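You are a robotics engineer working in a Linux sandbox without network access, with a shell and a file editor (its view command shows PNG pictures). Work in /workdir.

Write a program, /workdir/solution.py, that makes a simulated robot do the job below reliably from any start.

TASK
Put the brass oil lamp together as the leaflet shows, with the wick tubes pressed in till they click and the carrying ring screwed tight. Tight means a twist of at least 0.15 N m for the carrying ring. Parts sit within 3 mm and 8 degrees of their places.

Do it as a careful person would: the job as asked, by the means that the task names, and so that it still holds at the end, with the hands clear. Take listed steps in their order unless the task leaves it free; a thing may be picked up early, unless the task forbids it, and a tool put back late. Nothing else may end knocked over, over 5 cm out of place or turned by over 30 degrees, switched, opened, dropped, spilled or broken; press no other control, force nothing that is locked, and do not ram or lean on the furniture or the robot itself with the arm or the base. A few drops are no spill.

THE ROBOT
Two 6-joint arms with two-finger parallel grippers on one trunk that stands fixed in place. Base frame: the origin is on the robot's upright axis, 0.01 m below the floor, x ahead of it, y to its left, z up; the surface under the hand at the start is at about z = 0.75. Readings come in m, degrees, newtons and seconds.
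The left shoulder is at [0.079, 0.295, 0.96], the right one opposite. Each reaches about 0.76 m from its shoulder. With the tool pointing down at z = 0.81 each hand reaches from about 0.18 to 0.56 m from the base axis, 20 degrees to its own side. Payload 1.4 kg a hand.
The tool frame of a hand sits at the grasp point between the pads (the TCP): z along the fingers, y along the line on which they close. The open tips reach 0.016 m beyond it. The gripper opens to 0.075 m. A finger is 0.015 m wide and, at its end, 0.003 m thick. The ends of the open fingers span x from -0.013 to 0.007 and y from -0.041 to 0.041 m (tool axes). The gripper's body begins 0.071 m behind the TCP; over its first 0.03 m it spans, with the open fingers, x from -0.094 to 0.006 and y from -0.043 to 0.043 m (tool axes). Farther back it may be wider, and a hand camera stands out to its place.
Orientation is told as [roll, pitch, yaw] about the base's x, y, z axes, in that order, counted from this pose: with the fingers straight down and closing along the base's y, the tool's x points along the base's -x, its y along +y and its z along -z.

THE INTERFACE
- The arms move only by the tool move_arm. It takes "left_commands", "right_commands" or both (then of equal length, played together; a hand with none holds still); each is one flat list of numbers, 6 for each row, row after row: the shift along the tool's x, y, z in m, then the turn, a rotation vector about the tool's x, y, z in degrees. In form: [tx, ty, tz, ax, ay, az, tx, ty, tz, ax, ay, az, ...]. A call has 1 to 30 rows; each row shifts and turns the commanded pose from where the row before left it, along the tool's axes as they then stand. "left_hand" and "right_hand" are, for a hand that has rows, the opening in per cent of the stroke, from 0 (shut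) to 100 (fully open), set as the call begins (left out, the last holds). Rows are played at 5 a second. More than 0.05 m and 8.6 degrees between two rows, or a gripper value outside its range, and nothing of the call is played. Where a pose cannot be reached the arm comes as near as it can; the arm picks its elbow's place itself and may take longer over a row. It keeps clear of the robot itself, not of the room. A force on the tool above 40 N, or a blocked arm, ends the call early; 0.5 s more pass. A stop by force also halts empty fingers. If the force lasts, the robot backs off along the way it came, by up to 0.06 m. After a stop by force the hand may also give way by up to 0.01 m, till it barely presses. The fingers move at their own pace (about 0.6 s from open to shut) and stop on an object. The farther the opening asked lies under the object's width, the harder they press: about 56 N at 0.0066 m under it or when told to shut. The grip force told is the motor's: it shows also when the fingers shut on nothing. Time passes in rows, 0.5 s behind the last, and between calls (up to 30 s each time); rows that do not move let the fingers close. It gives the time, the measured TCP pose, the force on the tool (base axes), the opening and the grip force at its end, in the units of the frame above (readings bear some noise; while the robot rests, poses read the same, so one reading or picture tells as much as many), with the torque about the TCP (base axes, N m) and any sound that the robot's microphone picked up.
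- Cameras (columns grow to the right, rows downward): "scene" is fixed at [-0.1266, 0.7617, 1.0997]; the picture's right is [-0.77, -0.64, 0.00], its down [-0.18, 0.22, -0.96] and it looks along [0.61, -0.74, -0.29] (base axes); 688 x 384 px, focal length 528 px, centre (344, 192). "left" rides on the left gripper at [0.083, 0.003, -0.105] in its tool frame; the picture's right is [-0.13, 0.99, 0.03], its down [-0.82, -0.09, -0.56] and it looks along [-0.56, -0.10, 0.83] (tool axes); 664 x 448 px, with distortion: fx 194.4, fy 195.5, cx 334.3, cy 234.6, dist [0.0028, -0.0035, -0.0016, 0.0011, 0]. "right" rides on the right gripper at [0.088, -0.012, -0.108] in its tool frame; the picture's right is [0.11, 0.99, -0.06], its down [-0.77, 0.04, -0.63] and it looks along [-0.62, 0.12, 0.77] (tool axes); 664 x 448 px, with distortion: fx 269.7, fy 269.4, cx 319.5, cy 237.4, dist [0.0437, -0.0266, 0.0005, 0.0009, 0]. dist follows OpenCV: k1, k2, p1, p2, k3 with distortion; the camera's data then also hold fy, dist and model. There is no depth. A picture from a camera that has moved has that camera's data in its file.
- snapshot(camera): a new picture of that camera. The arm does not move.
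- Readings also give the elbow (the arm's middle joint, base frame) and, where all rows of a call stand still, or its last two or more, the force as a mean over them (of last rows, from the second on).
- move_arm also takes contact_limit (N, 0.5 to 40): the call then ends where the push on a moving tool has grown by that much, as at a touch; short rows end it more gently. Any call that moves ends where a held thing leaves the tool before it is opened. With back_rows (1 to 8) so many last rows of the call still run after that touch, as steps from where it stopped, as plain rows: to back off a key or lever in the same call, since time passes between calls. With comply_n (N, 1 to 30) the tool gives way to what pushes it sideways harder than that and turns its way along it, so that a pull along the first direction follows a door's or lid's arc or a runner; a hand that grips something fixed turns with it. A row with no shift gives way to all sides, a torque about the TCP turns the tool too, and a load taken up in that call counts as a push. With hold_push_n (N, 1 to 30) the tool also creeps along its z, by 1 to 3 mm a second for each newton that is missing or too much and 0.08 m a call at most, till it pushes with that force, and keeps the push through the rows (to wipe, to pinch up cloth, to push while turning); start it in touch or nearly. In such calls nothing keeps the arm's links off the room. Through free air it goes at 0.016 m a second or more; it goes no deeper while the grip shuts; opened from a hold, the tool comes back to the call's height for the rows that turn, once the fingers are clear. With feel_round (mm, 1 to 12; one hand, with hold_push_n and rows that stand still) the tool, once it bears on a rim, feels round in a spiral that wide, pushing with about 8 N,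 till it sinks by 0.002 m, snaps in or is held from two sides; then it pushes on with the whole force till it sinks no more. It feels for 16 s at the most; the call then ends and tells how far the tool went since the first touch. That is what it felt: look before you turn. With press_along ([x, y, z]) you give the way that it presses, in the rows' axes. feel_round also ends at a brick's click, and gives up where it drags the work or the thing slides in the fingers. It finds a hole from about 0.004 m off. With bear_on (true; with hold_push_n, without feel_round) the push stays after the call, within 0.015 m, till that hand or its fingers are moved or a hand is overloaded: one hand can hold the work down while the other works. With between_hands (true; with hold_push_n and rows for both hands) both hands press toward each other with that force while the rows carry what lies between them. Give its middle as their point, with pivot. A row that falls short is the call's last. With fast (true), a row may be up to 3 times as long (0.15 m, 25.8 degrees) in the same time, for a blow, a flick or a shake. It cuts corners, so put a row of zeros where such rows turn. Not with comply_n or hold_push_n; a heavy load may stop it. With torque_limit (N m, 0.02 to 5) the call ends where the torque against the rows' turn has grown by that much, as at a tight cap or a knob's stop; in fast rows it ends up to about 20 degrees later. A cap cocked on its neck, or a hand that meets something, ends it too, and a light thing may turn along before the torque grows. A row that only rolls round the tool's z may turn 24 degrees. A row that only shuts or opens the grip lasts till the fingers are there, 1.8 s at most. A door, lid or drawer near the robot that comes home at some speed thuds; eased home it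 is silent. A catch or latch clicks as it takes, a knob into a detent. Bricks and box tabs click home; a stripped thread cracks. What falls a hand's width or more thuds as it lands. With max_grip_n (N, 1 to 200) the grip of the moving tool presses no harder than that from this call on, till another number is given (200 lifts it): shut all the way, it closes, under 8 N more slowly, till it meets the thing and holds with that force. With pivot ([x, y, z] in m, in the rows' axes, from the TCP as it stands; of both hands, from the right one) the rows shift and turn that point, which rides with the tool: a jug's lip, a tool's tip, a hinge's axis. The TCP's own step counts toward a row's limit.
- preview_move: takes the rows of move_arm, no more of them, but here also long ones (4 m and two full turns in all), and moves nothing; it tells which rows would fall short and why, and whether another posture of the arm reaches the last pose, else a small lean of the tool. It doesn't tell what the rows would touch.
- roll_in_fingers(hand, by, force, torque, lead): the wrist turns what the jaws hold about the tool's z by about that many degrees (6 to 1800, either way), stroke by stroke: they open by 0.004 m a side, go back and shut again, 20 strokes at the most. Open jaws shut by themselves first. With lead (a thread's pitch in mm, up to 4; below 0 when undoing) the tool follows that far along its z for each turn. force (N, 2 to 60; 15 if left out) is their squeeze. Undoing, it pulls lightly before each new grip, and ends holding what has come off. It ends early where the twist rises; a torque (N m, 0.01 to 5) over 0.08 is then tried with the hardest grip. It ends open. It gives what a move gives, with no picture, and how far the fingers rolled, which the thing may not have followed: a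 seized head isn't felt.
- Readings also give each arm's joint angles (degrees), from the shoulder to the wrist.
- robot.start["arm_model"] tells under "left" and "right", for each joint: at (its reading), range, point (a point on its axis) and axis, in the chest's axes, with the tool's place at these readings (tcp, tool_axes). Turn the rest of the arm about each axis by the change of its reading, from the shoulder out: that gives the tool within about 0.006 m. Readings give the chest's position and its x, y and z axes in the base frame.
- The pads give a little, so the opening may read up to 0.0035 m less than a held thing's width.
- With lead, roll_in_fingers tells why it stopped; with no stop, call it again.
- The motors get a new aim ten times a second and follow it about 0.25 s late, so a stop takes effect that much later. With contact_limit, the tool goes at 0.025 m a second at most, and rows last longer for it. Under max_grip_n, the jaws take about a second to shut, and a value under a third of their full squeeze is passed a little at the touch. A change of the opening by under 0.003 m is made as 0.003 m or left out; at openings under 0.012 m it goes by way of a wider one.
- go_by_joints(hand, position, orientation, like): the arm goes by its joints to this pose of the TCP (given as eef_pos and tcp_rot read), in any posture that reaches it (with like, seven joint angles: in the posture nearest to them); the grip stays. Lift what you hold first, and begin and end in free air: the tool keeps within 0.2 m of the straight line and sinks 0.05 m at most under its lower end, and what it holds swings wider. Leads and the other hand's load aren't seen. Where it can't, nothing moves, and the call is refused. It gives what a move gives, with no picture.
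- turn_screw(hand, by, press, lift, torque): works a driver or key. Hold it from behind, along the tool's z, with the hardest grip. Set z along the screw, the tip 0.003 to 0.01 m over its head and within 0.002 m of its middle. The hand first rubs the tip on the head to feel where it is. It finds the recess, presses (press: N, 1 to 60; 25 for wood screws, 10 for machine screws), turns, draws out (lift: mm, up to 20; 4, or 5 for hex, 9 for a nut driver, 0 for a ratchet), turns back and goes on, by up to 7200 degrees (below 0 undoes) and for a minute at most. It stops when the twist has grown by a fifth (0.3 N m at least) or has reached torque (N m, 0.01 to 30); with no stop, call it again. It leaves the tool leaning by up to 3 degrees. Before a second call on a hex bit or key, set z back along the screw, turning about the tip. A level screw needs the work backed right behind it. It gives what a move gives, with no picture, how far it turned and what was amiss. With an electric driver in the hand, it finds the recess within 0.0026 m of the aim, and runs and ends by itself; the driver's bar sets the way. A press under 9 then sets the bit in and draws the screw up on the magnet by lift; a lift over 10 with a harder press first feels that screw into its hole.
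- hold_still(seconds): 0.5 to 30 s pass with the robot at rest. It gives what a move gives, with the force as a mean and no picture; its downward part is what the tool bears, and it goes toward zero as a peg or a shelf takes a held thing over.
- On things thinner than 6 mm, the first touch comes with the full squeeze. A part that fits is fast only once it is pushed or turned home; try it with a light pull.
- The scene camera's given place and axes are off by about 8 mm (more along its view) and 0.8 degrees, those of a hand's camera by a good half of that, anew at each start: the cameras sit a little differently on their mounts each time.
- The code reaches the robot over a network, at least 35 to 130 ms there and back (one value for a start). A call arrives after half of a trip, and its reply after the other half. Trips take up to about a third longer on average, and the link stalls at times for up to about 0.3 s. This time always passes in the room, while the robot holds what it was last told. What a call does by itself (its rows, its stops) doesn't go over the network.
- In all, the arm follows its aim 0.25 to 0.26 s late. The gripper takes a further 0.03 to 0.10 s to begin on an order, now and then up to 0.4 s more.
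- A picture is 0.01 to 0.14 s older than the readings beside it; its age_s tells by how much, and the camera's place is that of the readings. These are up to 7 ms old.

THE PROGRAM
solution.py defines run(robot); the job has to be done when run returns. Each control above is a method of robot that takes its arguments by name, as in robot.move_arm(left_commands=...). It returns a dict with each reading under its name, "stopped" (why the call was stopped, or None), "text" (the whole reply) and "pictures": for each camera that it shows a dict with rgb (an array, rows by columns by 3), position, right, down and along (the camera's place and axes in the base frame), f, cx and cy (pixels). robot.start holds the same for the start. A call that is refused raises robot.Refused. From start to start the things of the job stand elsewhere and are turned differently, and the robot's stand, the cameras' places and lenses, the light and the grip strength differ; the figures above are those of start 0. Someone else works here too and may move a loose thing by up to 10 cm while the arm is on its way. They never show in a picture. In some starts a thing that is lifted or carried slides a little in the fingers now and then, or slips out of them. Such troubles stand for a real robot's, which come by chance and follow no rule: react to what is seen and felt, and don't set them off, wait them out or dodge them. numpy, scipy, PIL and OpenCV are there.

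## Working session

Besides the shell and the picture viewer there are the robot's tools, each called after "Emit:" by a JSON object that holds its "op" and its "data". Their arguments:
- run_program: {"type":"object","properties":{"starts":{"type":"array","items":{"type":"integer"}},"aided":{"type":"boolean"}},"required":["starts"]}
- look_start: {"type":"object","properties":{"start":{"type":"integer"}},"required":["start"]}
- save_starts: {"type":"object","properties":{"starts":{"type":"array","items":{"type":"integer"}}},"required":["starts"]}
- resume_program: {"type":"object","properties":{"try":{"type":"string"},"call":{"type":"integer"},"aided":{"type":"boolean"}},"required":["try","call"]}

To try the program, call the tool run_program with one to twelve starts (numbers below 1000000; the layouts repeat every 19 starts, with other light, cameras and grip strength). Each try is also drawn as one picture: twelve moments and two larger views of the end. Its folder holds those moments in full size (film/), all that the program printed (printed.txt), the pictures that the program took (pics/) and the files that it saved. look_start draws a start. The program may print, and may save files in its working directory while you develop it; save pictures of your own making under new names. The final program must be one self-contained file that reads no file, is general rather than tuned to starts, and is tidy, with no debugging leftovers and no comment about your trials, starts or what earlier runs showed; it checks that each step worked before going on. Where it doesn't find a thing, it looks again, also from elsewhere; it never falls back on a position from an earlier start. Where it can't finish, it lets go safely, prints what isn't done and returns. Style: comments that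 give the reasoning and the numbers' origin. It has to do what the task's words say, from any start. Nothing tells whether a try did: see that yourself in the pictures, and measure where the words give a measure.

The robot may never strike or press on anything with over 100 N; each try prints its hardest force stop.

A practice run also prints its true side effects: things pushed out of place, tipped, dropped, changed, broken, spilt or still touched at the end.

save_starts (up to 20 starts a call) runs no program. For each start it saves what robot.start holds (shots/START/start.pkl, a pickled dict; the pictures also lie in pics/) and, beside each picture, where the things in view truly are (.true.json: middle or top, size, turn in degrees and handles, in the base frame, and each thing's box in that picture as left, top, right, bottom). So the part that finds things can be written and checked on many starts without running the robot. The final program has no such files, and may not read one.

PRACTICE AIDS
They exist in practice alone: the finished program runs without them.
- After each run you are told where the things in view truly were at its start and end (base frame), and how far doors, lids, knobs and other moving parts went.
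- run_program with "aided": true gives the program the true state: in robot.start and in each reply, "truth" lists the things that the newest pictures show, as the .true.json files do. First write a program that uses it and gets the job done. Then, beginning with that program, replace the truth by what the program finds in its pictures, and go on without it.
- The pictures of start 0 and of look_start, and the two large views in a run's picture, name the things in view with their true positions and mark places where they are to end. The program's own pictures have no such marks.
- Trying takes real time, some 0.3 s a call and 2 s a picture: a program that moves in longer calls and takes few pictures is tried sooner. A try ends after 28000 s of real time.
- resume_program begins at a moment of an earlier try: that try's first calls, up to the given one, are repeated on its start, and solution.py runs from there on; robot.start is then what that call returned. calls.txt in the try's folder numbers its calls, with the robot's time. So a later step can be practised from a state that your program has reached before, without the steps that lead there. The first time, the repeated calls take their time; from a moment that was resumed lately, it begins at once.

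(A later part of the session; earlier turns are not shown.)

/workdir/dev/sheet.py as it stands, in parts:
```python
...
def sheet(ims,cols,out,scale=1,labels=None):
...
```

```bash
cd /workdir && cat src/60_bench.py src/65_grips.py src/70_job.py; cat dev/harness.py dev/mod.py; cat lg sh
```

```text
# ------------------------------------------------------------------- bench

# Postures (degrees) that turn every joint widely while the camera sweeps the table from high up.
SURVEY = rad([(-22, -21, 106, 81, 73, 3), (-26, 35, 51, 65, 64, -72), (-11, 33, 54, 78, 95, -74),
              (29, 38, 51, 84, 123, -62), (41, 30, 50, 78, 89, -57), (15, 19, 84, 76, 124, -80),
              (-8, -9, 122, 14, 113, -93), (27, 7, 97, 62, 133, -46), (59, -1, 116, 23, 136, -60),
              (65, -25, 110, 81, 123, 52), (33, 31, 57, 71, 72, 88), (48, 19, 74, 83, 124, 92),
              (9, -3, 110, 24, 62, 96), (-2, -8, 119, 45, 48, 79), (-34, 21, 76, 83, 55, 37)])
SIGHT = unit([-0.36, 0, 0.93])   # in tool axes: the middle of what the fingers leave free of the picture


def strain(arm, q):
    """How much postures are to be avoided: near a joint's end, a straight elbow or a leaning back."""
    q = np.nan_to_num(q)
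    spare = np.stack([arm.leeway(q) - 0.2, q[..., 2] - rad(50), q[..., 1] + rad(25)], -1)
    return (np.minimum(spare, 0) ** 2).sum(-1) / 0.2 ** 2


class Bench:
    """What is known of the table and the parts on it, and the looking that keeps it true."""

    def __init__(self, rig):
        self.rig, self.arms = rig, rig.arms
        self.parts, self.lamp = [], []

    def survey(self):
        views = []
        for arm in self.arms:
            arm.glide(shifted(arm.tool, Z * max(0.005, 1.01 - arm.tool[2, 3])), rest=0)
            arm.follow(arm.sweep(arm.q, PARK))
        for arm in self.arms:
            for q in [*SURVEY, PARK]:
                arm.follow(arm.sweep(arm.q, q), rest=3)
                views.append(self.rig.look(arm))
        self.rig.landmarks = Landmarks(views, True)
        return views

    def take_stock(self, views):
        learn_table_colours(views)
        self.table = table = Table(views)
        low, high = np.c_[[table.XS[[0, -1]], table.YS[[0, -1]], table.z + np.array([-0.008, 0.09])]].T
        self.parts = find_parts(views, Evidence(views, low, high, table.holds), PARTS, [], 0.98, table.z)
        self.level(views)
        table.carve(self.parts)
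        lying = resting_poses("tube", 1, False)[0]
        self.parts += [Thing("tube", shifted(lying, place), self.parts[0].scale) for place in table.specks()]

    def level(self, views):
        """Tilts the frame so that the parts that rest on the table are equally high."""
        bases = np.array([[*part.middle[:2], part.lowest] for part in self.parts if part.kind not in ("shield", "ring")])
        centre, weight = np.median(bases, 0), np.ones(len(bases))
        A, heights = np.c_[(bases - centre)[:, :2], weight], bases[:, 2] - centre[2]
        for width in (4, 3, 2, 1, 1):
            plane = np.linalg.solve(A.T * weight @ A + np.diag([0.01, 0.01, 0]), A.T * weight @ heights)
            weight = 1 / (1 + ((A @ plane - heights) / (width * MM)) ** 2) ** 2
        log('level', deg(plane[:2]), ((A @ plane - heights) / MM).round(1))
        level = turned(np.eye(4), swing(unit(np.r_[-plane[:2], 1]), Z), centre)
        for arm in self.arms:
            arm.level = level
        for view in views:
            view.T = level @ view.T
        for part in self.parts:
            part.T = shifted(part.T, apply(level, part.T[:3, 3]) - part.T[:3, 3])
        self.rig.landmarks.points = apply(level, self.rig.landmarks.points)
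        self.table.z = centre[2] + plane[2]

    def part(self, kind):
        return next(part for part in self.parts if part.kind == kind)

    def space(self, arm, without=(), loaded=True, alone=False):
        plate = grid(np.arange(0.05, 0.16, 0.01), np.arange(-0.45, 0.45, 0.01), np.arange(0.78, 0.87, 0.01))
        points = [self.table.points, plate] + [p.surface for p in self.parts if p is not arm.held and p not in without]
        load = thinned(apply(arm.held.in_hand, arm.held.shape.surface), 0.008) if arm.held and loaded else None
        return Space(arm, np.vstack(points), self.table.z, load, PARK if alone else self.rig.other(arm).q)

    def travel(self, arm, q, opening=None):
        if not self.space(arm).travel(q, opening):
            raise Failed(f"no free way for the {arm.name} arm")

    def park(self, arm):
        if norm(arm.q - PARK) > 0.1:
            self.travel(arm, PARK)

    def viewpoints(self, arm, point, distance, views, hiders=()):
        """Postures from which to look at a point: first those that add most to the other views."""
        toward, lean, roll, far = grid(compass(18), rad([-15, 0, 15, 30, 45, 60]), rad([-50, 0, 50]), (1, 1.2, 1.5)).T
        eye = arm.camera_mount()[:3, 3]
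        T = hand_pose(point, toward, lean, roll) @ pose(-eye - np.outer(far * distance, SIGHT))
        T = T[arm.leeway(arm.inverse(T)) > -0.1]
        q, eyes = arm.joints_for(T, 3), apply(T, eye)

        def knowledge(places):
            rays = (places - point) / distance
            square = (rays ** 2).sum(-1)[..., None, None]
            return (np.eye(3) - rays[..., None] * rays[..., None, :] / square) / square
        known = sum((knowledge(view.place) for view in views), 0.03 * np.eye(3))
        cost = strain(arm, q) + 0.8 * norm((q - arm.q) * JOINT_COST, axis=1) - np.log(np.linalg.det(known + knowledge(eyes)))
        for view in views:
            cost += 2 * (unit(eyes - point) @ unit(view.place - point) > 0.9)
        for solid, U in hiders:
            cost += 3 * (solid.first_hit(apply(inv(U), point), apply(inv(U), eyes), 2 * MM) < 1)
        order = np.argsort(cost)
        return q[order[arm.leeway(q[order]) > 0.05]]

    def face(self, arm, point, distance, views, hiders=()):
        """Brings a camera to the best viewpoint that it can get to; tells whether there was one."""
        space = self.space(arm)
        for batch in np.array_split(self.viewpoints(arm, point, distance, views, hiders), 12):
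            free = batch[space.clearance(batch, STROKE) > 0.012] if len(batch) else []
            if any(space.travel(q, STROKE) for q in free[:3]):
                return True
        return False

    def close_ups(self, arm, thing, count, distance=None):
        views = []
        hiders = [(part.body, part.T) for part in self.parts if part is not thing]
        self.park(self.rig.other(arm))
        for _ in range(count):
            if self.face(arm, thing.middle, distance or 0.155 + 1.3 * thing.shape.radius, views, hiders):
                views.append(self.rig.look(arm))
        return views
# ------------------------------------------------------------------- grips

# For each part: the height (mm) at which it is gripped, its width there, how far beyond the TCP
# that spot lies, the least, best and greatest lean of the fingers from its axis, and the squeeze (N).
GRIPS = {
    "foot": (80, 7.7, 0, (62, 66, 80), 56),
    "baluster": (43, 25.6, 8, (30, 60, 64), 25),
    "dish": (15, 21.6, 11, (20, 48, 52), 25),
    "ball": (11, 28.6, 10, (10, 44, 48), 25),
    "font": (22, 56, 8, (10, 35, 50), 40),
    "tube": (15.5, 15.5, 11, (62, 70, 110), 40),
    "cap": (9, 15.5, 11, (0, 25, 110), 15),
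    "lid": (17, 17.6, 11, (0, 30, 50), 25),
    "arm": (36, 19.6, 8, (0, 30, 50), 40),
    "ring": (35, 6.4, 2, (0, 0, 0), 25),
    "shield": (50, 2.2, 2, (-15, 20, 50), 25),
}


class Grip:
    """One way for one arm to take a part and to put it into one of its equally good places."""

    def __init__(self, arm, in_hand, opening, turn, cost):
        self.arm, self.in_hand, self.opening, self.turn, self.cost = arm, in_hand, opening, turn, cost


def grips_on(thing):
    """Poses of the tool in a part's frame, and how far each is from the best lean."""
    height, _, depth, (least, best, most), _ = GRIPS[thing.kind]
    flat = thing.kind in ("arm", "ring", "shield")
    around = compass(2 if flat else 24)
    if not flat and abs(thing.T[2, 2]) < 0.9:   # lying: the fingers close level
        around = azimuth(thing.T[2, :3]) + compass(2)
    toward, lean = grid(around, rad(np.linspace(least, most, 1 + (most - least) // 4))).T
    return hand_pose(Z * height * MM * thing.scale, toward, lean) @ pose(-Z * depth * MM), np.abs(lean - rad(best))


def comfort(space, tools, opening, back):
    """The cost of bringing the tool to each pose from so far back along it; inf if it cannot be."""
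    arm, cost = space.arm, np.full(len(tools), np.inf)
    T = tools[:, None] @ pose(-np.outer([0, back / 2, back], Z))
    good = np.flatnonzero(arm.leeway(arm.inverse(T)).min(1) > -0.1)
    q = arm.joints_for(T[good], 3)
    within = arm.leeway(q).min(1) > 0.04
    good, q = good[within], q[within]
    for k in range(0, len(good), 100):
        gaps = space.clearance(q[k:k + 100], opening, 0.008)
        tight = ((0.008 - gaps) / 0.006).mean(1) + np.where(gaps.min(1) < MM, np.inf, 0)
        cost[good[k:k + 100]] = tight + strain(arm, q[k:k + 100]).max(1) + 0.5 * np.cos(q[k:k + 100, 0, 4]) ** 2
    return cost


def headroom(in_hand):
    """How far the rod can come through a held part before it nears the palm."""
    return PALM.first_hit(in_hand[:3, 3], apply(in_hand, [Z]), 0.007)[0]
# --------------------------------------------------------------------- job

STACK = {"foot": 27.2, "baluster": 45, "dish": 19.5, "ball": 21.5, "font": 37.1, "lid": 21.5, "arm": 42.1}


class Job(Bench):

    def plan(self, thing, goals, hover, rod_top=-np.inf):
        """The best grip with which to bring a part to one of the goals by way of a height above it."""
        tools, off = grips_on(thing)
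        best = Grip(None, None, None, None, np.inf)
        opening = min(STROKE, GRIPS[thing.kind][1] * MM + 0.016)
        for arm in self.arms:
            space, there = self.space(arm, alone=True), self.space(arm, [thing], alone=True)
            costs = comfort(space, thing.T @ tools, opening, 0.05) + (off / 0.35) ** 2
            ranked = np.argsort(costs)[:np.isfinite(costs).sum()]
            for k in ranked[np.sort(np.unique(off[ranked].round(3), return_index=True)[1])] if thing.kind not in FOLD else ranked[:30]:
                drop = max(0, rod_top - goals[0][2, 3] - headroom(inv(tools[k])))
                cost = costs[k] + (drop / 0.02) ** 2
                if cost < best.cost:
                    above = arm.joints_for(shifted(goals, Z * hover) @ tools[k], 3)
                    cost = cost + comfort(there, shifted(goals, Z * drop) @ tools[k], opening - 0.006, 0.04)
                    cost += np.where(arm.leeway(above) > 0.06, strain(arm, above), np.inf)
                    if cost.min() < best.cost:
                        best = Grip(arm, inv(tools[k]), opening, np.argmin(cost), cost.min())
        log('plan', thing.kind, best.arm and best.arm.name, round(best.cost, 2), best.arm and deg(np.arccos(-best.in_hand[2, 2])).round())
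        return best if best.arm else None

    def reach(self, arm, tool, opening=None):
        self.travel(arm, arm.joints_for(tool), opening)

    def take(self, thing, grip, views):
        arm, (height, width, _, _, squeeze) = grip.arm, GRIPS[thing.kind]
        thing.mass = MASS[thing.kind] * thing.scale ** 3
        self.park(self.rig.other(arm))
        self.reach(arm, thing.T @ inv(grip.in_hand) @ pose(-0.04 * Z), grip.opening)
        view = self.rig.look(arm)
        before = thing.middle
        outlines = fit(views + [view], [([thing], freedom(0.002, 0.002, 0.003, 0.05 * (thing.kind in FOLD)))], self.parts)[0][0]
        log('take', thing.kind, 'moved', ((thing.middle - before) / MM).round(1), np.round([likeness([o]) for o in outlines], 2))
        show(views + [view], [thing])
        tool = thing.T @ inv(grip.in_hand)
        arm.glide(tool)
        arm.trim((0, 0, 0.01), apply(tool, (0, 0, 0.01)), 0.8 * MM, 0.8 * MM, 5)
        arm.follow([arm.q], 3, opening=0, max_grip_n=squeeze)
        log('  closed', arm.opening, (step_between(tool, arm.tool) / MM).round(1))
        spot = apply(grip.in_hand, Z * height * MM * thing.scale)
        off = step_between(pose(spot), inv(arm.tool) @ thing.T @ inv(grip.in_hand) @ pose(spot)) * (1, 0, 1, 0, 1, 0)
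        thing.in_hand, arm.held = nudged(pose(spot), off) @ pose(-spot) @ grip.in_hand, thing

    def release(self, arm, back=0.04):
        thing, arm.held = arm.held, None
        arm.follow([arm.q], 1, opening=arm.opening + 0.012)
        arm.glide(arm.tool @ pose(-back * Z), rest=0)

    def examine(self, thing):
        arm = self.arms[int(thing.middle[1] < 0)]
        views = self.close_ups(arm, thing, 2)
        before = thing.middle
        outlines = fit(views, [([thing], freedom(0.003, 0.002, 0.003, 0.05 * (thing.kind in FOLD)))], self.parts)[0][0]
        log('examine', thing.kind, 'moved', ((thing.middle - before) / MM).round(1), np.round([likeness([o]) for o in outlines], 2))
        return views

    def watch(self, arm, point):
        """Brings the other hand's camera to look at a point from the side."""
        own = self.rig.look(arm)
        hiders = hand_solids(arm.tool, arm.opening) + [(CAMERA, arm.tool), (arm.held.body, arm.held.T)]
        if not self.face(self.rig.other(arm), point, 0.19, [own], hiders):
            raise Failed("no place to watch from")

    def measure(self, arm, start, focus):
        """Fits the held part and the lamp in both hands' pictures."""
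        thing = arm.held
        views = [self.rig.look(a) for a in (arm, self.rig.other(arm))]
        before = thing.T, self.lamp[0].T
        found = fit(views, [([thing], freedom(start, start, 15 * start, 15 * start * (thing.kind in FOLD))),
                            (self.lamp, freedom(0.0015, 0.001))], self.parts, max(0.002, 1.5 * start), focus)
        thing.in_hand = inv(arm.tool) @ thing.T
        log('measure', (step_between(before[0], thing.T) / MM).round(1), 'lamp', (step_between(before[1], self.lamp[0].T) / MM).round(1),
            np.round([likeness([o]) for o in found[0][0]], 2), (np.sqrt(np.diag(found[0][1])) / MM).round(1))
        show([o.view for o in found[0][0]], [thing] + self.lamp, centre=focus, half=.033)

    def thread(self, thing):
        foot = self.lamp[0]
        seat = sum(STACK[part.kind] for part in self.lamp if part.kind in STACK) - 24.3 * (thing.kind == "arm")
        mouth = Z * 24.3 * (thing.kind == "arm") * MM * thing.scale
        turns = pose(Z * seat * MM * foot.scale) @ spin(Z, compass(24))
        rise = (ROD_TOP - seat) * MM * foot.scale - mouth[2]
        views = self.examine(thing)
        grip = self.plan(thing, foot.T @ turns, rise + 0.025, foot.at(0, 0, ROD_TOP)[2])
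        arm = grip.arm
        at = lambda height: foot.T @ turns[grip.turn] @ pose(Z * height)
        self.take(thing, grip, views)
        T = shifted(arm.tool, 0.05 * Z)
        arm.glide(T)
        log('lifted', (step_between(T, arm.tool) / MM).round(1), deg(arm.q - arm.joints_for(T)).round(2))
        arm.weigh(T)
        log('mass', thing.mass)
        T = at(rise + 0.02) @ inv(thing.in_hand)
        self.reach(arm, T)
        arm.weigh(T)
        log('mass', thing.mass)
        top = foot.at(0, 0, ROD_TOP)
        self.watch(arm, top + 0.01 * Z)
        self.measure(arm, 0.002, top + 0.01 * Z)
        for attempt in range(5):
            arm.glide(at(rise + 0.004) @ inv(thing.in_hand), 0.005)
            self.measure(arm, 0.001, top)
            ok = arm.trim(apply(thing.in_hand, mouth), apply(at(rise + 0.003), mouth), 0.4 * MM, tries=6)
            log('trimmed', ok, (step_between(at(rise), thing.T) / MM).round(1))
            q = arm.q.copy()
            arm.follow(q + np.outer(np.linspace(0, 0.012, 6)[1:] / -arm.jacobian(q)[2, 1], np.eye(6)[1]))
            log('entered', (step_between(at(rise), thing.T) / MM).round(1), arm.force)
            if thing.T[2, 3] < at(rise)[2, 3] - 0.004:
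                break
            self.measure(arm, 0.001, top)
            log('missed', (step_between(at(rise), thing.T) / MM).round(1), arm.force)
        else:
            raise Failed("no entry")
        drop = max(0, (ROD_TOP - seat) * MM * foot.scale - headroom(thing.in_hand))
        for height in np.linspace(rise - 0.009, drop, 2 + int(rise / 0.04))[1:]:
            arm.glide(at(height) @ inv(thing.in_hand), 0.008)
            log('lowered', round(height, 4), (step_between(at(height), thing.T) / MM).round(1), arm.force, arm.opening)
            if thing.T[2, 3] > at(height)[2, 3] + 0.015:
                raise Failed("jammed")
        self.measure(arm, 0.003, thing.middle)
        self.release(arm)
        thing.T = at(0)
        self.lamp.append(thing)
import mod; from sol import *; import sys, sol, pickle, time, traceback, os
class Proxy:
    def __init__(s,robot,n=0): s._r=robot; s.n=n; s.start=robot.start; s.Refused=robot.Refused; s.last=robot.start; s.truth=robot.start.get('truth'); s.f=open('replies.pkl','ab')
    def __getattr__(s,name):
        f=getattr(s._r,name)
        def g(**k):
            r=f(**k); s.n+=1
            if 'left_eef_pos' in r: s.last=r
            if r.get('truth'): s.truth=r['truth']
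            pickle.dump((s.n,name,k,{a:b for a,b in r.items() if a!='pictures'}),s.f); s.f.flush()
            odd={a:b for a,b in r.items() if not a.startswith(('left_','right_','chest','time_s','text','pictures','truth','arm_model','taken','left joints allow','right joints allow')) and b is not None}
            if odd: log('   ',name,odd)
            return r
        return g
P=[None]
def log(*a):
    p=P[0]
    with open('log.txt','a') as f: print('%d %.0fs'%(p.n,p.last['time_s']) if p else '',*a,file=f)
sol.log=log
def begin(robot):
    P[0]=Proxy(robot); return P[0]
class Pick(pickle.Pickler):
    def persistent_id(s,o): return 'robot' if isinstance(o,Proxy) else None
class Unpick(pickle.Unpickler):
    def persistent_load(s,i): return P[0]
def dump(o,name):
    with open(name,'wb') as f: Pick(f).dump(o)
def load(name): return Unpick(open(name,'rb')).load()
def checkpoint(o,name): dump((P[0].n,o),f'ck_{name}.pkl'); log('checkpoint',name)
def resume(robot,path):
    begin(robot); n,o=load('/workdir/runs/'+path); P[0].n=n; return o
def replies(p):
    R=[];f=open(p,'rb')
    try:
        while 1: R.append(pickle.load(f))
    except EOFError: return R
import glob
def cal(s):
    return load(sorted(glob.glob(f'/workdir/runs/*_start{s}/ck_cal.pkl'))[-1])[1]
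STARTS=(0,2,3,5,10,11,14,15,16,17,18)
def stock(s):
    return load(sorted(glob.glob(f'/workdir/runs/*_start{s}/ck_stock.pkl'))[-1])[1]
def job(robot,path):
    j=resume(robot,path); j.__class__=Job; j.rig.robot=P[0]; J[0]=j; return j
J=[None]
def guarded(f):
    def run(robot):
        try: f(robot)
        except Exception as e:
            log('CRASH',repr(e),[f'{os.path.basename(x.filename)}:{x.lineno}' for x in traceback.extract_tb(e.__traceback__)])
            if J[0]: checkpoint(J[0],'crash')
    return run
"""Loads src/*.py into one module, as the built solution would be."""
import glob, sys, types, os
os.environ.setdefault('OPENBLAS_NUM_THREADS','1')
m=types.ModuleType('sol'); sys.modules['sol']=m
for f in sorted(glob.glob('/workdir/src/*.py')): exec(compile(open(f).read(),f,'exec'),m.__dict__)
m.np.set_printoptions(precision=4,suppress=True,linewidth=170); m.cv2.setNumThreads(1)
#!/bin/bash
d=$(ls -d /workdir/runs/*/ | tail -1); n=$(basename $d | cut -c1-3)
for x in /workdir/runs/${n}_*; do echo "== $x"; tail -n ${1:-60} $x/log.txt | cut -c1-${2:-260}; done
#!/usr/bin/env python
"""sh [run] [from] [to] [scale]: sheet of show_*.png"""
import sys,glob,cv2,os; sys.path.insert(0,'/workdir/dev'); from sheet import sheet
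a=sys.argv[1:]+[None]*4
d=sorted(glob.glob('/workdir/runs/*'+(a[0] or '').strip('.')+'*'))[-1]; ims=[];L=[]
for f in sorted(glob.glob(d+'/show_*.png')):
    n=int(os.path.basename(f)[5:9])
    if int(a[1] or 0)<=n<=int(a[2] or 1e6):
        im=cv2.imread(f); h=len(im)
        for k in range(im.shape[1]//h): ims.append(im[:,k*h:k*h+h]); L.append(n)
k=float(a[3] or 1); sheet(ims,min(len(ims),int(5/k)),'/workdir/tmp/s.png',k,L); print(d,len(ims))
```

```bash
cd /workdir && cat dev/rect.py dev/tr.py dev/sheet.py dev/t_dens.py dev/t_id.py dev/t_dish.py dev/t_b1.py; cat solution.py; ls runs | tail -30
```

```text
from harness import *; from sheet import sheet
def rect(v,O,U,W,ur,wr,res=0.2,step=10,gamma=1.,lines=True,polys=()):
    """picture v on the plane O+u*U+w*W (mm ranges), w upward"""
    u=np.arange(ur[0],ur[1],res); w=np.arange(wr[1],wr[0],-res)
    P=O+u[None,:,None]*U*MM+w[:,None,None]*W*MM
    px=v.project(P).astype(np.float32)
    im=cv2.remap(v.rgb[...,::-1],px[...,0],px[...,1],cv2.INTER_CUBIC)
    im=np.uint8(255*(im/255.)**gamma); o=im.copy()
    for k in range(int(np.ceil(ur[0]/step))*step,int(ur[1])+1,step):
        x=int(round((k-ur[0])/res)); cv2.line(o,(x,0),(x,len(w) if lines else 8),(255,255,0) if k else (0,0,255),1)
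    for k in range(int(np.ceil(wr[0]/step))*step,int(wr[1])+1,step):
        y=int(round((wr[1]-k)/res)); cv2.line(o,(0,y),(len(u) if lines else 8,y),(255,255,0) if k else (0,0,255),1)
    im=cv2.addWeighted(im,.65,o,.35,0)
    for k in range(int(np.ceil(ur[0]/step))*step,int(ur[1])+1,step): cv2.putText(im,str(k),(int((k-ur[0])/res)+1,10),0,.33,(255,0,255),1)
    for k in range(int(np.ceil(wr[0]/step))*step,int(wr[1])+1,step): cv2.putText(im,str(k),(0,int((wr[1]-k)/res)-1),0,.33,(255,0,255),1)
    for p in polys:
        p=np.array(p,float); cv2.polylines(im,[np.int32(np.c_[(p[:,0]-ur[0])/res,(wr[1]-p[:,1])/res]*16)],False,(255,0,255),1,cv2.LINE_AA,4)
    return im
def side(v,p,ur,wr,res,**k):
    d=p-v.place; return rect(v,p,unit(np.cross(d,Z)),Z,ur,wr,res,**k)
def overlay(v,things,size=470,pad=1.25,gamma=.7,centre=None,half=None):
    c=v.project(things[0].middle if centre is None else centre); px=v.project(apply(things[0].T,things[0].shape.corners))
    if centre is None: c=(px.min(0)+px.max(0))/2
    h=half*v.focal[0]/norm(v.place-centre) if half else max(12,min(330,np.ptp(px,axis=0).max()/2*pad)); k=size/2/h
    M=np.array([[-k,0,size/2+k*c[0]],[0,-k,size/2+k*c[1]]])
    im=cv2.warpAffine(v.rgb[...,::-1],M,(size,size),flags=cv2.INTER_CUBIC); im=np.uint8(255*(im/255.)**gamma)
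    for t in things:
        o=Outline(v,t,[(x.body,x.T) for x in things],1,centre)
        for p,out in zip(o.pixels@M[:,:2].T+M[:,2],o.outer): cv2.circle(im,tuple(np.int32(p*16)),10,(255,0,255) if out else (255,255,0),-1,cv2.LINE_AA,4)
    return im
def draw(v,things,k=1.4,mask=False):
    im=cv2.resize(v.rgb[...,::-1] if not mask else np.dstack([v.colour[...,0]//2,v.bare//3,v.colour[...,3]]),None,fx=k,fy=k,interpolation=cv2.INTER_CUBIC)
    for t in things:
        for p in Outline(v,t,[(x.shape,x.T) for x in things],1).pixels: cv2.circle(im,tuple(np.int32(((p+.5)*k-.5)*16)),8,(255,255,0),-1,cv2.LINE_AA,4)
    return im[::-1,::-1]
def show(views,things,size=300,**k):
    pad=max(1.3,.028/things[0].shape.radius)
    sheet([overlay(v,things,size,pad,**k) for v in views],len(views),'show_%04d_%s.png'%(P[0].n if P[0] else 0,things[0].kind))
sol.show=show
def crop(v,p,half,size,mask=False):
    c=v.project(p); h=half*v.focal[0]/norm(v.place-p); k=size/2/h
    M=np.array([[-k,0,size/2+k*c[0]],[0,-k,size/2+k*c[1]]])
    im=np.dstack([0*v.bare,v.bare//2,v.colour[...,3]]) if mask else np.uint8(255*(v.rgb[...,::-1]/255)**.7)
    return cv2.warpAffine(im,M,(size,size),flags=cv2.INTER_CUBIC)
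import json,pickle,numpy as np
def truth(s):
    T={}
    for c in ('scene','left','right'):
        for t in json.load(open(f'/workdir/shots/{s}/pics/000_{c}.true.json'))['things']:
            T[(t['name'],tuple(t.get('centre',t.get('top',[]))))]=t
    return list(T.values())
def start(s): return pickle.load(open(f'/workdir/shots/{s}/start.pkl','rb'))
import cv2,sys,numpy as np
def sheet(ims,cols,out,scale=1,labels=None):
    h=max(i.shape[0] for i in ims); w=max(i.shape[1] for i in ims)
    rows=(len(ims)+cols-1)//cols
    S=np.zeros((rows*h,cols*w,3),np.uint8)
    for k,i in enumerate(ims):
        S[k//cols*h:k//cols*h+i.shape[0],k%cols*w:k%cols*w+i.shape[1]]=i
    if scale!=1: S=cv2.resize(S,None,fx=scale,fy=scale,interpolation=cv2.INTER_CUBIC if scale>1 else cv2.INTER_AREA)
    if labels:
        for k,l in enumerate(labels):
            cv2.putText(S,str(l),(int(k%cols*w*scale)+3,int(k//cols*h*scale)+14),0,0.5,(0,0,255),2)
    cv2.imwrite(out,S)
from rect import *; import tr
for s in [int(a) for a in sys.argv[1:]]:
    b=stock(s); V=b.rig.landmarks.views; tb=b.table; K=[p for p in b.parts if p.kind not in('ball','cap','tube')]; tb.carve(K)
    ev=Evidence(V,np.array([.1,-.85,tb.z-.003]),np.array([.95,.85,tb.z+.045]),lambda p:tb.margin[tb.cell(p)]>.012); out=[]
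    for k in range(12):
        ev.explain(K); p=ev.densest()
        if p is None: break
        m=ndimage.uniform_filter(np.maximum(ev.field + 0.6, 0), 5).max()
        c=min(tr.truth(s),key=lambda x:norm(np.array(x['centre'])-p)); d=norm(p-c['centre'])
        out.append('%.2f %s'%(m,c['name'].split()[-1]+('' if d<.02 else '?%.0f h%.0f'%(d/MM,tb.heights[tb.cell(p)]/MM)))); K.append(Thing('ball',pose(p-.014*Z),1.3))
    print(s,'; '.join(out))
from rect import *; from t_d2 import compare
ims=[];L=[]
for s in map(int,sys.argv[2:]):
    j,D=load(f'/workdir/runs/023_start{s}/close.pkl'); out=[]; t0=time.time(); log('START',s)
    for p,V in D:
        if p.kind in('dish','ring'): continue
        c=np.r_[p.middle[:2],j.table.z]
        ev=Evidence(V,c-(.035,.035,.008),c+(.035,.035,.06),lambda x:np.ones(len(x),bool))
        t=find_part(V,ev,['ball','cap','tube'],[x for x in j.parts if x is not p],p.scale,j.table.z)
        out.append(compare([t],s)+' z%.0f'%((t.lowest-j.table.z)/MM) if t else 'none')
        ims.append(overlay(max(V,key=lambda v:unit(v.place-c)[2]),[t or p],130,1.5)); L.append('%d %s'%(s,t and t.kind))
    print(s,round(time.time()-t0),'; '.join(out))
sheet(ims,11,sys.argv[1],labels=L)
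from rect import *; from t_d2 import compare
ims=[]
for s in map(int,sys.argv[1:]):
    j,D=load(f'/workdir/runs/023_start{s}/close.pkl'); t0=time.time()
    for p,V in D:
        if s==14 and p.middle[0]<.25: ims+=[crop(v,p.middle,.05,180) for v in V+V[:1]]
        if p.kind!='dish': continue
        fit(V,[([p],freedom(.003,.003,.005))]); K=[p]
        for k in range(3 if s in(3,) else 2 if s==18 else 1):
            F=search_dish(V,p,'cap',K); m,t=F[0]; T0=t.T
            O=fit(V,[([t],freedom(.001,.002,.1,.1))],K,.0015)[0][0]; K.append(t)
            print(s,round(time.time()-t0),np.round([f[0] for f in F[:3]],2),compare([t],s),deg(np.arccos(t.T[2,2])).round(),(step_between(T0,t.T)/MM).round(0))
            if s in(3,18): ims+=[overlay(v,[t],180,2.5) for v in V]
sheet(ims,8,'../tmp/s.png')
from rect import *; import tr
for s in [int(a) for a in sys.argv[1:]] or STARTS:
    rig=cal(s); t=time.time()
    for a in rig.arms: a.level=np.eye(4)
    b=Bench(rig); b.take_stock(rig.landmarks.views)
    d=os.path.dirname(sorted(glob.glob(f'/workdir/runs/*_start{s}/ck_cal.pkl'))[-1]); dump((71,b),d+'/ck_stock.pkl')
    h=b.table.heights; im=np.dstack([np.uint8(np.clip(h/.06,0,1)*255)]*3); im=cv2.resize(im,None,fx=2,fy=2,interpolation=0)
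    im[cv2.resize(np.uint8(b.table.margin==0),None,fx=2,fy=2,interpolation=0)>0,0]=90
    for p in b.parts:
        c=np.int32((p.surface[:,:2]-(.1,-.85))/.0025); im[c[:,0],c[:,1]]=(0,0,255) if p.kind=='foot' else (0,200,255)
    for x in (.3,.4,.5): im[int((x-.1)/.0025),::4]=(0,255,0)
    im[::4,340]=(0,255,0)
    im=np.ascontiguousarray(im[:290,100:580][::-1,::-1]); cv2.putText(im,str(s),(5,20),0,.7,(255,0,255),2); cv2.imwrite(f'/workdir/tmp/map{s:02d}.png',im)
    from t_d2 import compare; print(s,compare(b.parts[9:],s))
import sys; sys.path.insert(0,'/workdir/dev')
from rect import *
@guarded
def run(robot):
    robot=begin(robot); j=J[0]=Job(Rig(robot)); V=j.survey(); checkpoint(j.rig,'cal'); j.take_stock(V); checkpoint(j,'stock')
    D=[]
    for p in sorted([p for p in j.parts if p.kind in('ball','cap','tube','dish','ring')],key=lambda p:p.middle[1]):
        D.append((p,j.close_ups(j.arms[int(p.middle[1]<0)],p,3+(p.kind=='dish')))); log(p.kind,p.middle,len(D[-1][1]))
    dump((j,D),'close.pkl')
009_start2
010_start2
011_start0
011_start14
011_start17
011_start3
012_start14
013_start0
013_start14
013_start3
014_start14
015_start14
016_start14
017_start10
017_start11
017_start15
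017_start16
017_start17
017_start18
017_start2
017_start5
019_start14
020_start14
021_start14
022_start14
023_start0
023_start11
023_start14
023_start18
023_start3
```

View /workdir/start0/pics/000_scene.png

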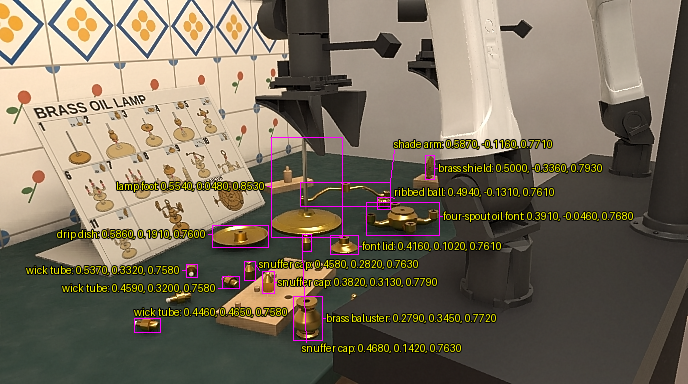

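```bash
cd /workdir && cat dev/t_d2.py; ls tmp | head -80; ls runs/022_start14 | head -60; cd dev && python -c "
import cv2,glob
from sheet import sheet
F=sorted(glob.glob('../tmp/map*.png')); print(F)
sheet([cv2.imread(f) for f in F],3,'../tmp/s.png',1)
"
```

```text
from rect import *; import tr
def compare(F,s):
    T=tr.truth(s); out=[]
    for t in F:
        c=min(T,key=lambda x:norm(np.array(x['centre'])-t.middle)); d=t.middle-c['centre']
        out.append('%s%s %.2f%s'%(t.kind,'/' if abs(t.T[2,2])<.7 else '',getattr(t,'score',0),('' if t.kind in c['name'] else ' WRONG '+c['name'])+('' if norm(d)<.009 else ' d%.0f'%(norm(d)*1e3)) if norm(d)<.02 else ' ?'))
    return '; '.join(out)
if __name__=='__main__':
  for s in [int(a) for a in sys.argv[1:]] or STARTS:
    rig=cal(s); V=rig.landmarks.views; learn_table_colours(V); tb=Table(V); t=time.time(); log('START',s)
    ev=Evidence(V,np.array([.1,-.85,tb.z-.008]),np.array([.95,.85,tb.z+.09]),tb.holds); t1=time.time()-t
    F=find_parts(V,ev,PARTS,[],.98,tb.z)
    print(s,len(ev.cells),round(t1,1),round(time.time()-t,1),F[0].scale,compare(F,s))
L14.pkl
a.png
b.png
ba0.pkl
ba13.pkl
ba2.pkl
free14.pkl
map00.png
map02.png
map03.png
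map05.png
map10.png
map11.png
map14.png
map15.png
map16.png
map17.png
map18.png
match0.pkl
match13.pkl
match2.pkl
o1
s.png
sfm0.pkl
sfm13.pkl
sfm2.pkl
calls.txt
ck_ball.pkl
ck_baluster.pkl
ck_dish.pkl
ck_font.pkl
film
film.png
log.txt
pics
printed.txt
replies.pkl
show_0117_baluster.png
show_0131_baluster.png
show_0134_baluster.png
show_0147_baluster.png
show_0163_dish.png
show_0178_dish.png
show_0181_dish.png
show_0187_dish.png
show_0190_dish.png
show_0203_dish.png
show_0216_ball.png
show_0228_ball.png
show_0231_ball.png
show_0239_ball.png
show_0252_font.png
show_0266_font.png
show_0269_font.png
show_0278_font.png
show_0281_font.png
show_0289_font.png
solution.py
['../tmp/map00.png', '../tmp/map02.png', '../tmp/map03.png', '../tmp/map05.png', '../tmp/map10.png', '../tmp/map11.png', '../tmp/map14.png', '../tmp/map15.png', '../tmp/map16.png', '../tmp/map17.png', '../tmp/map18.png']
```

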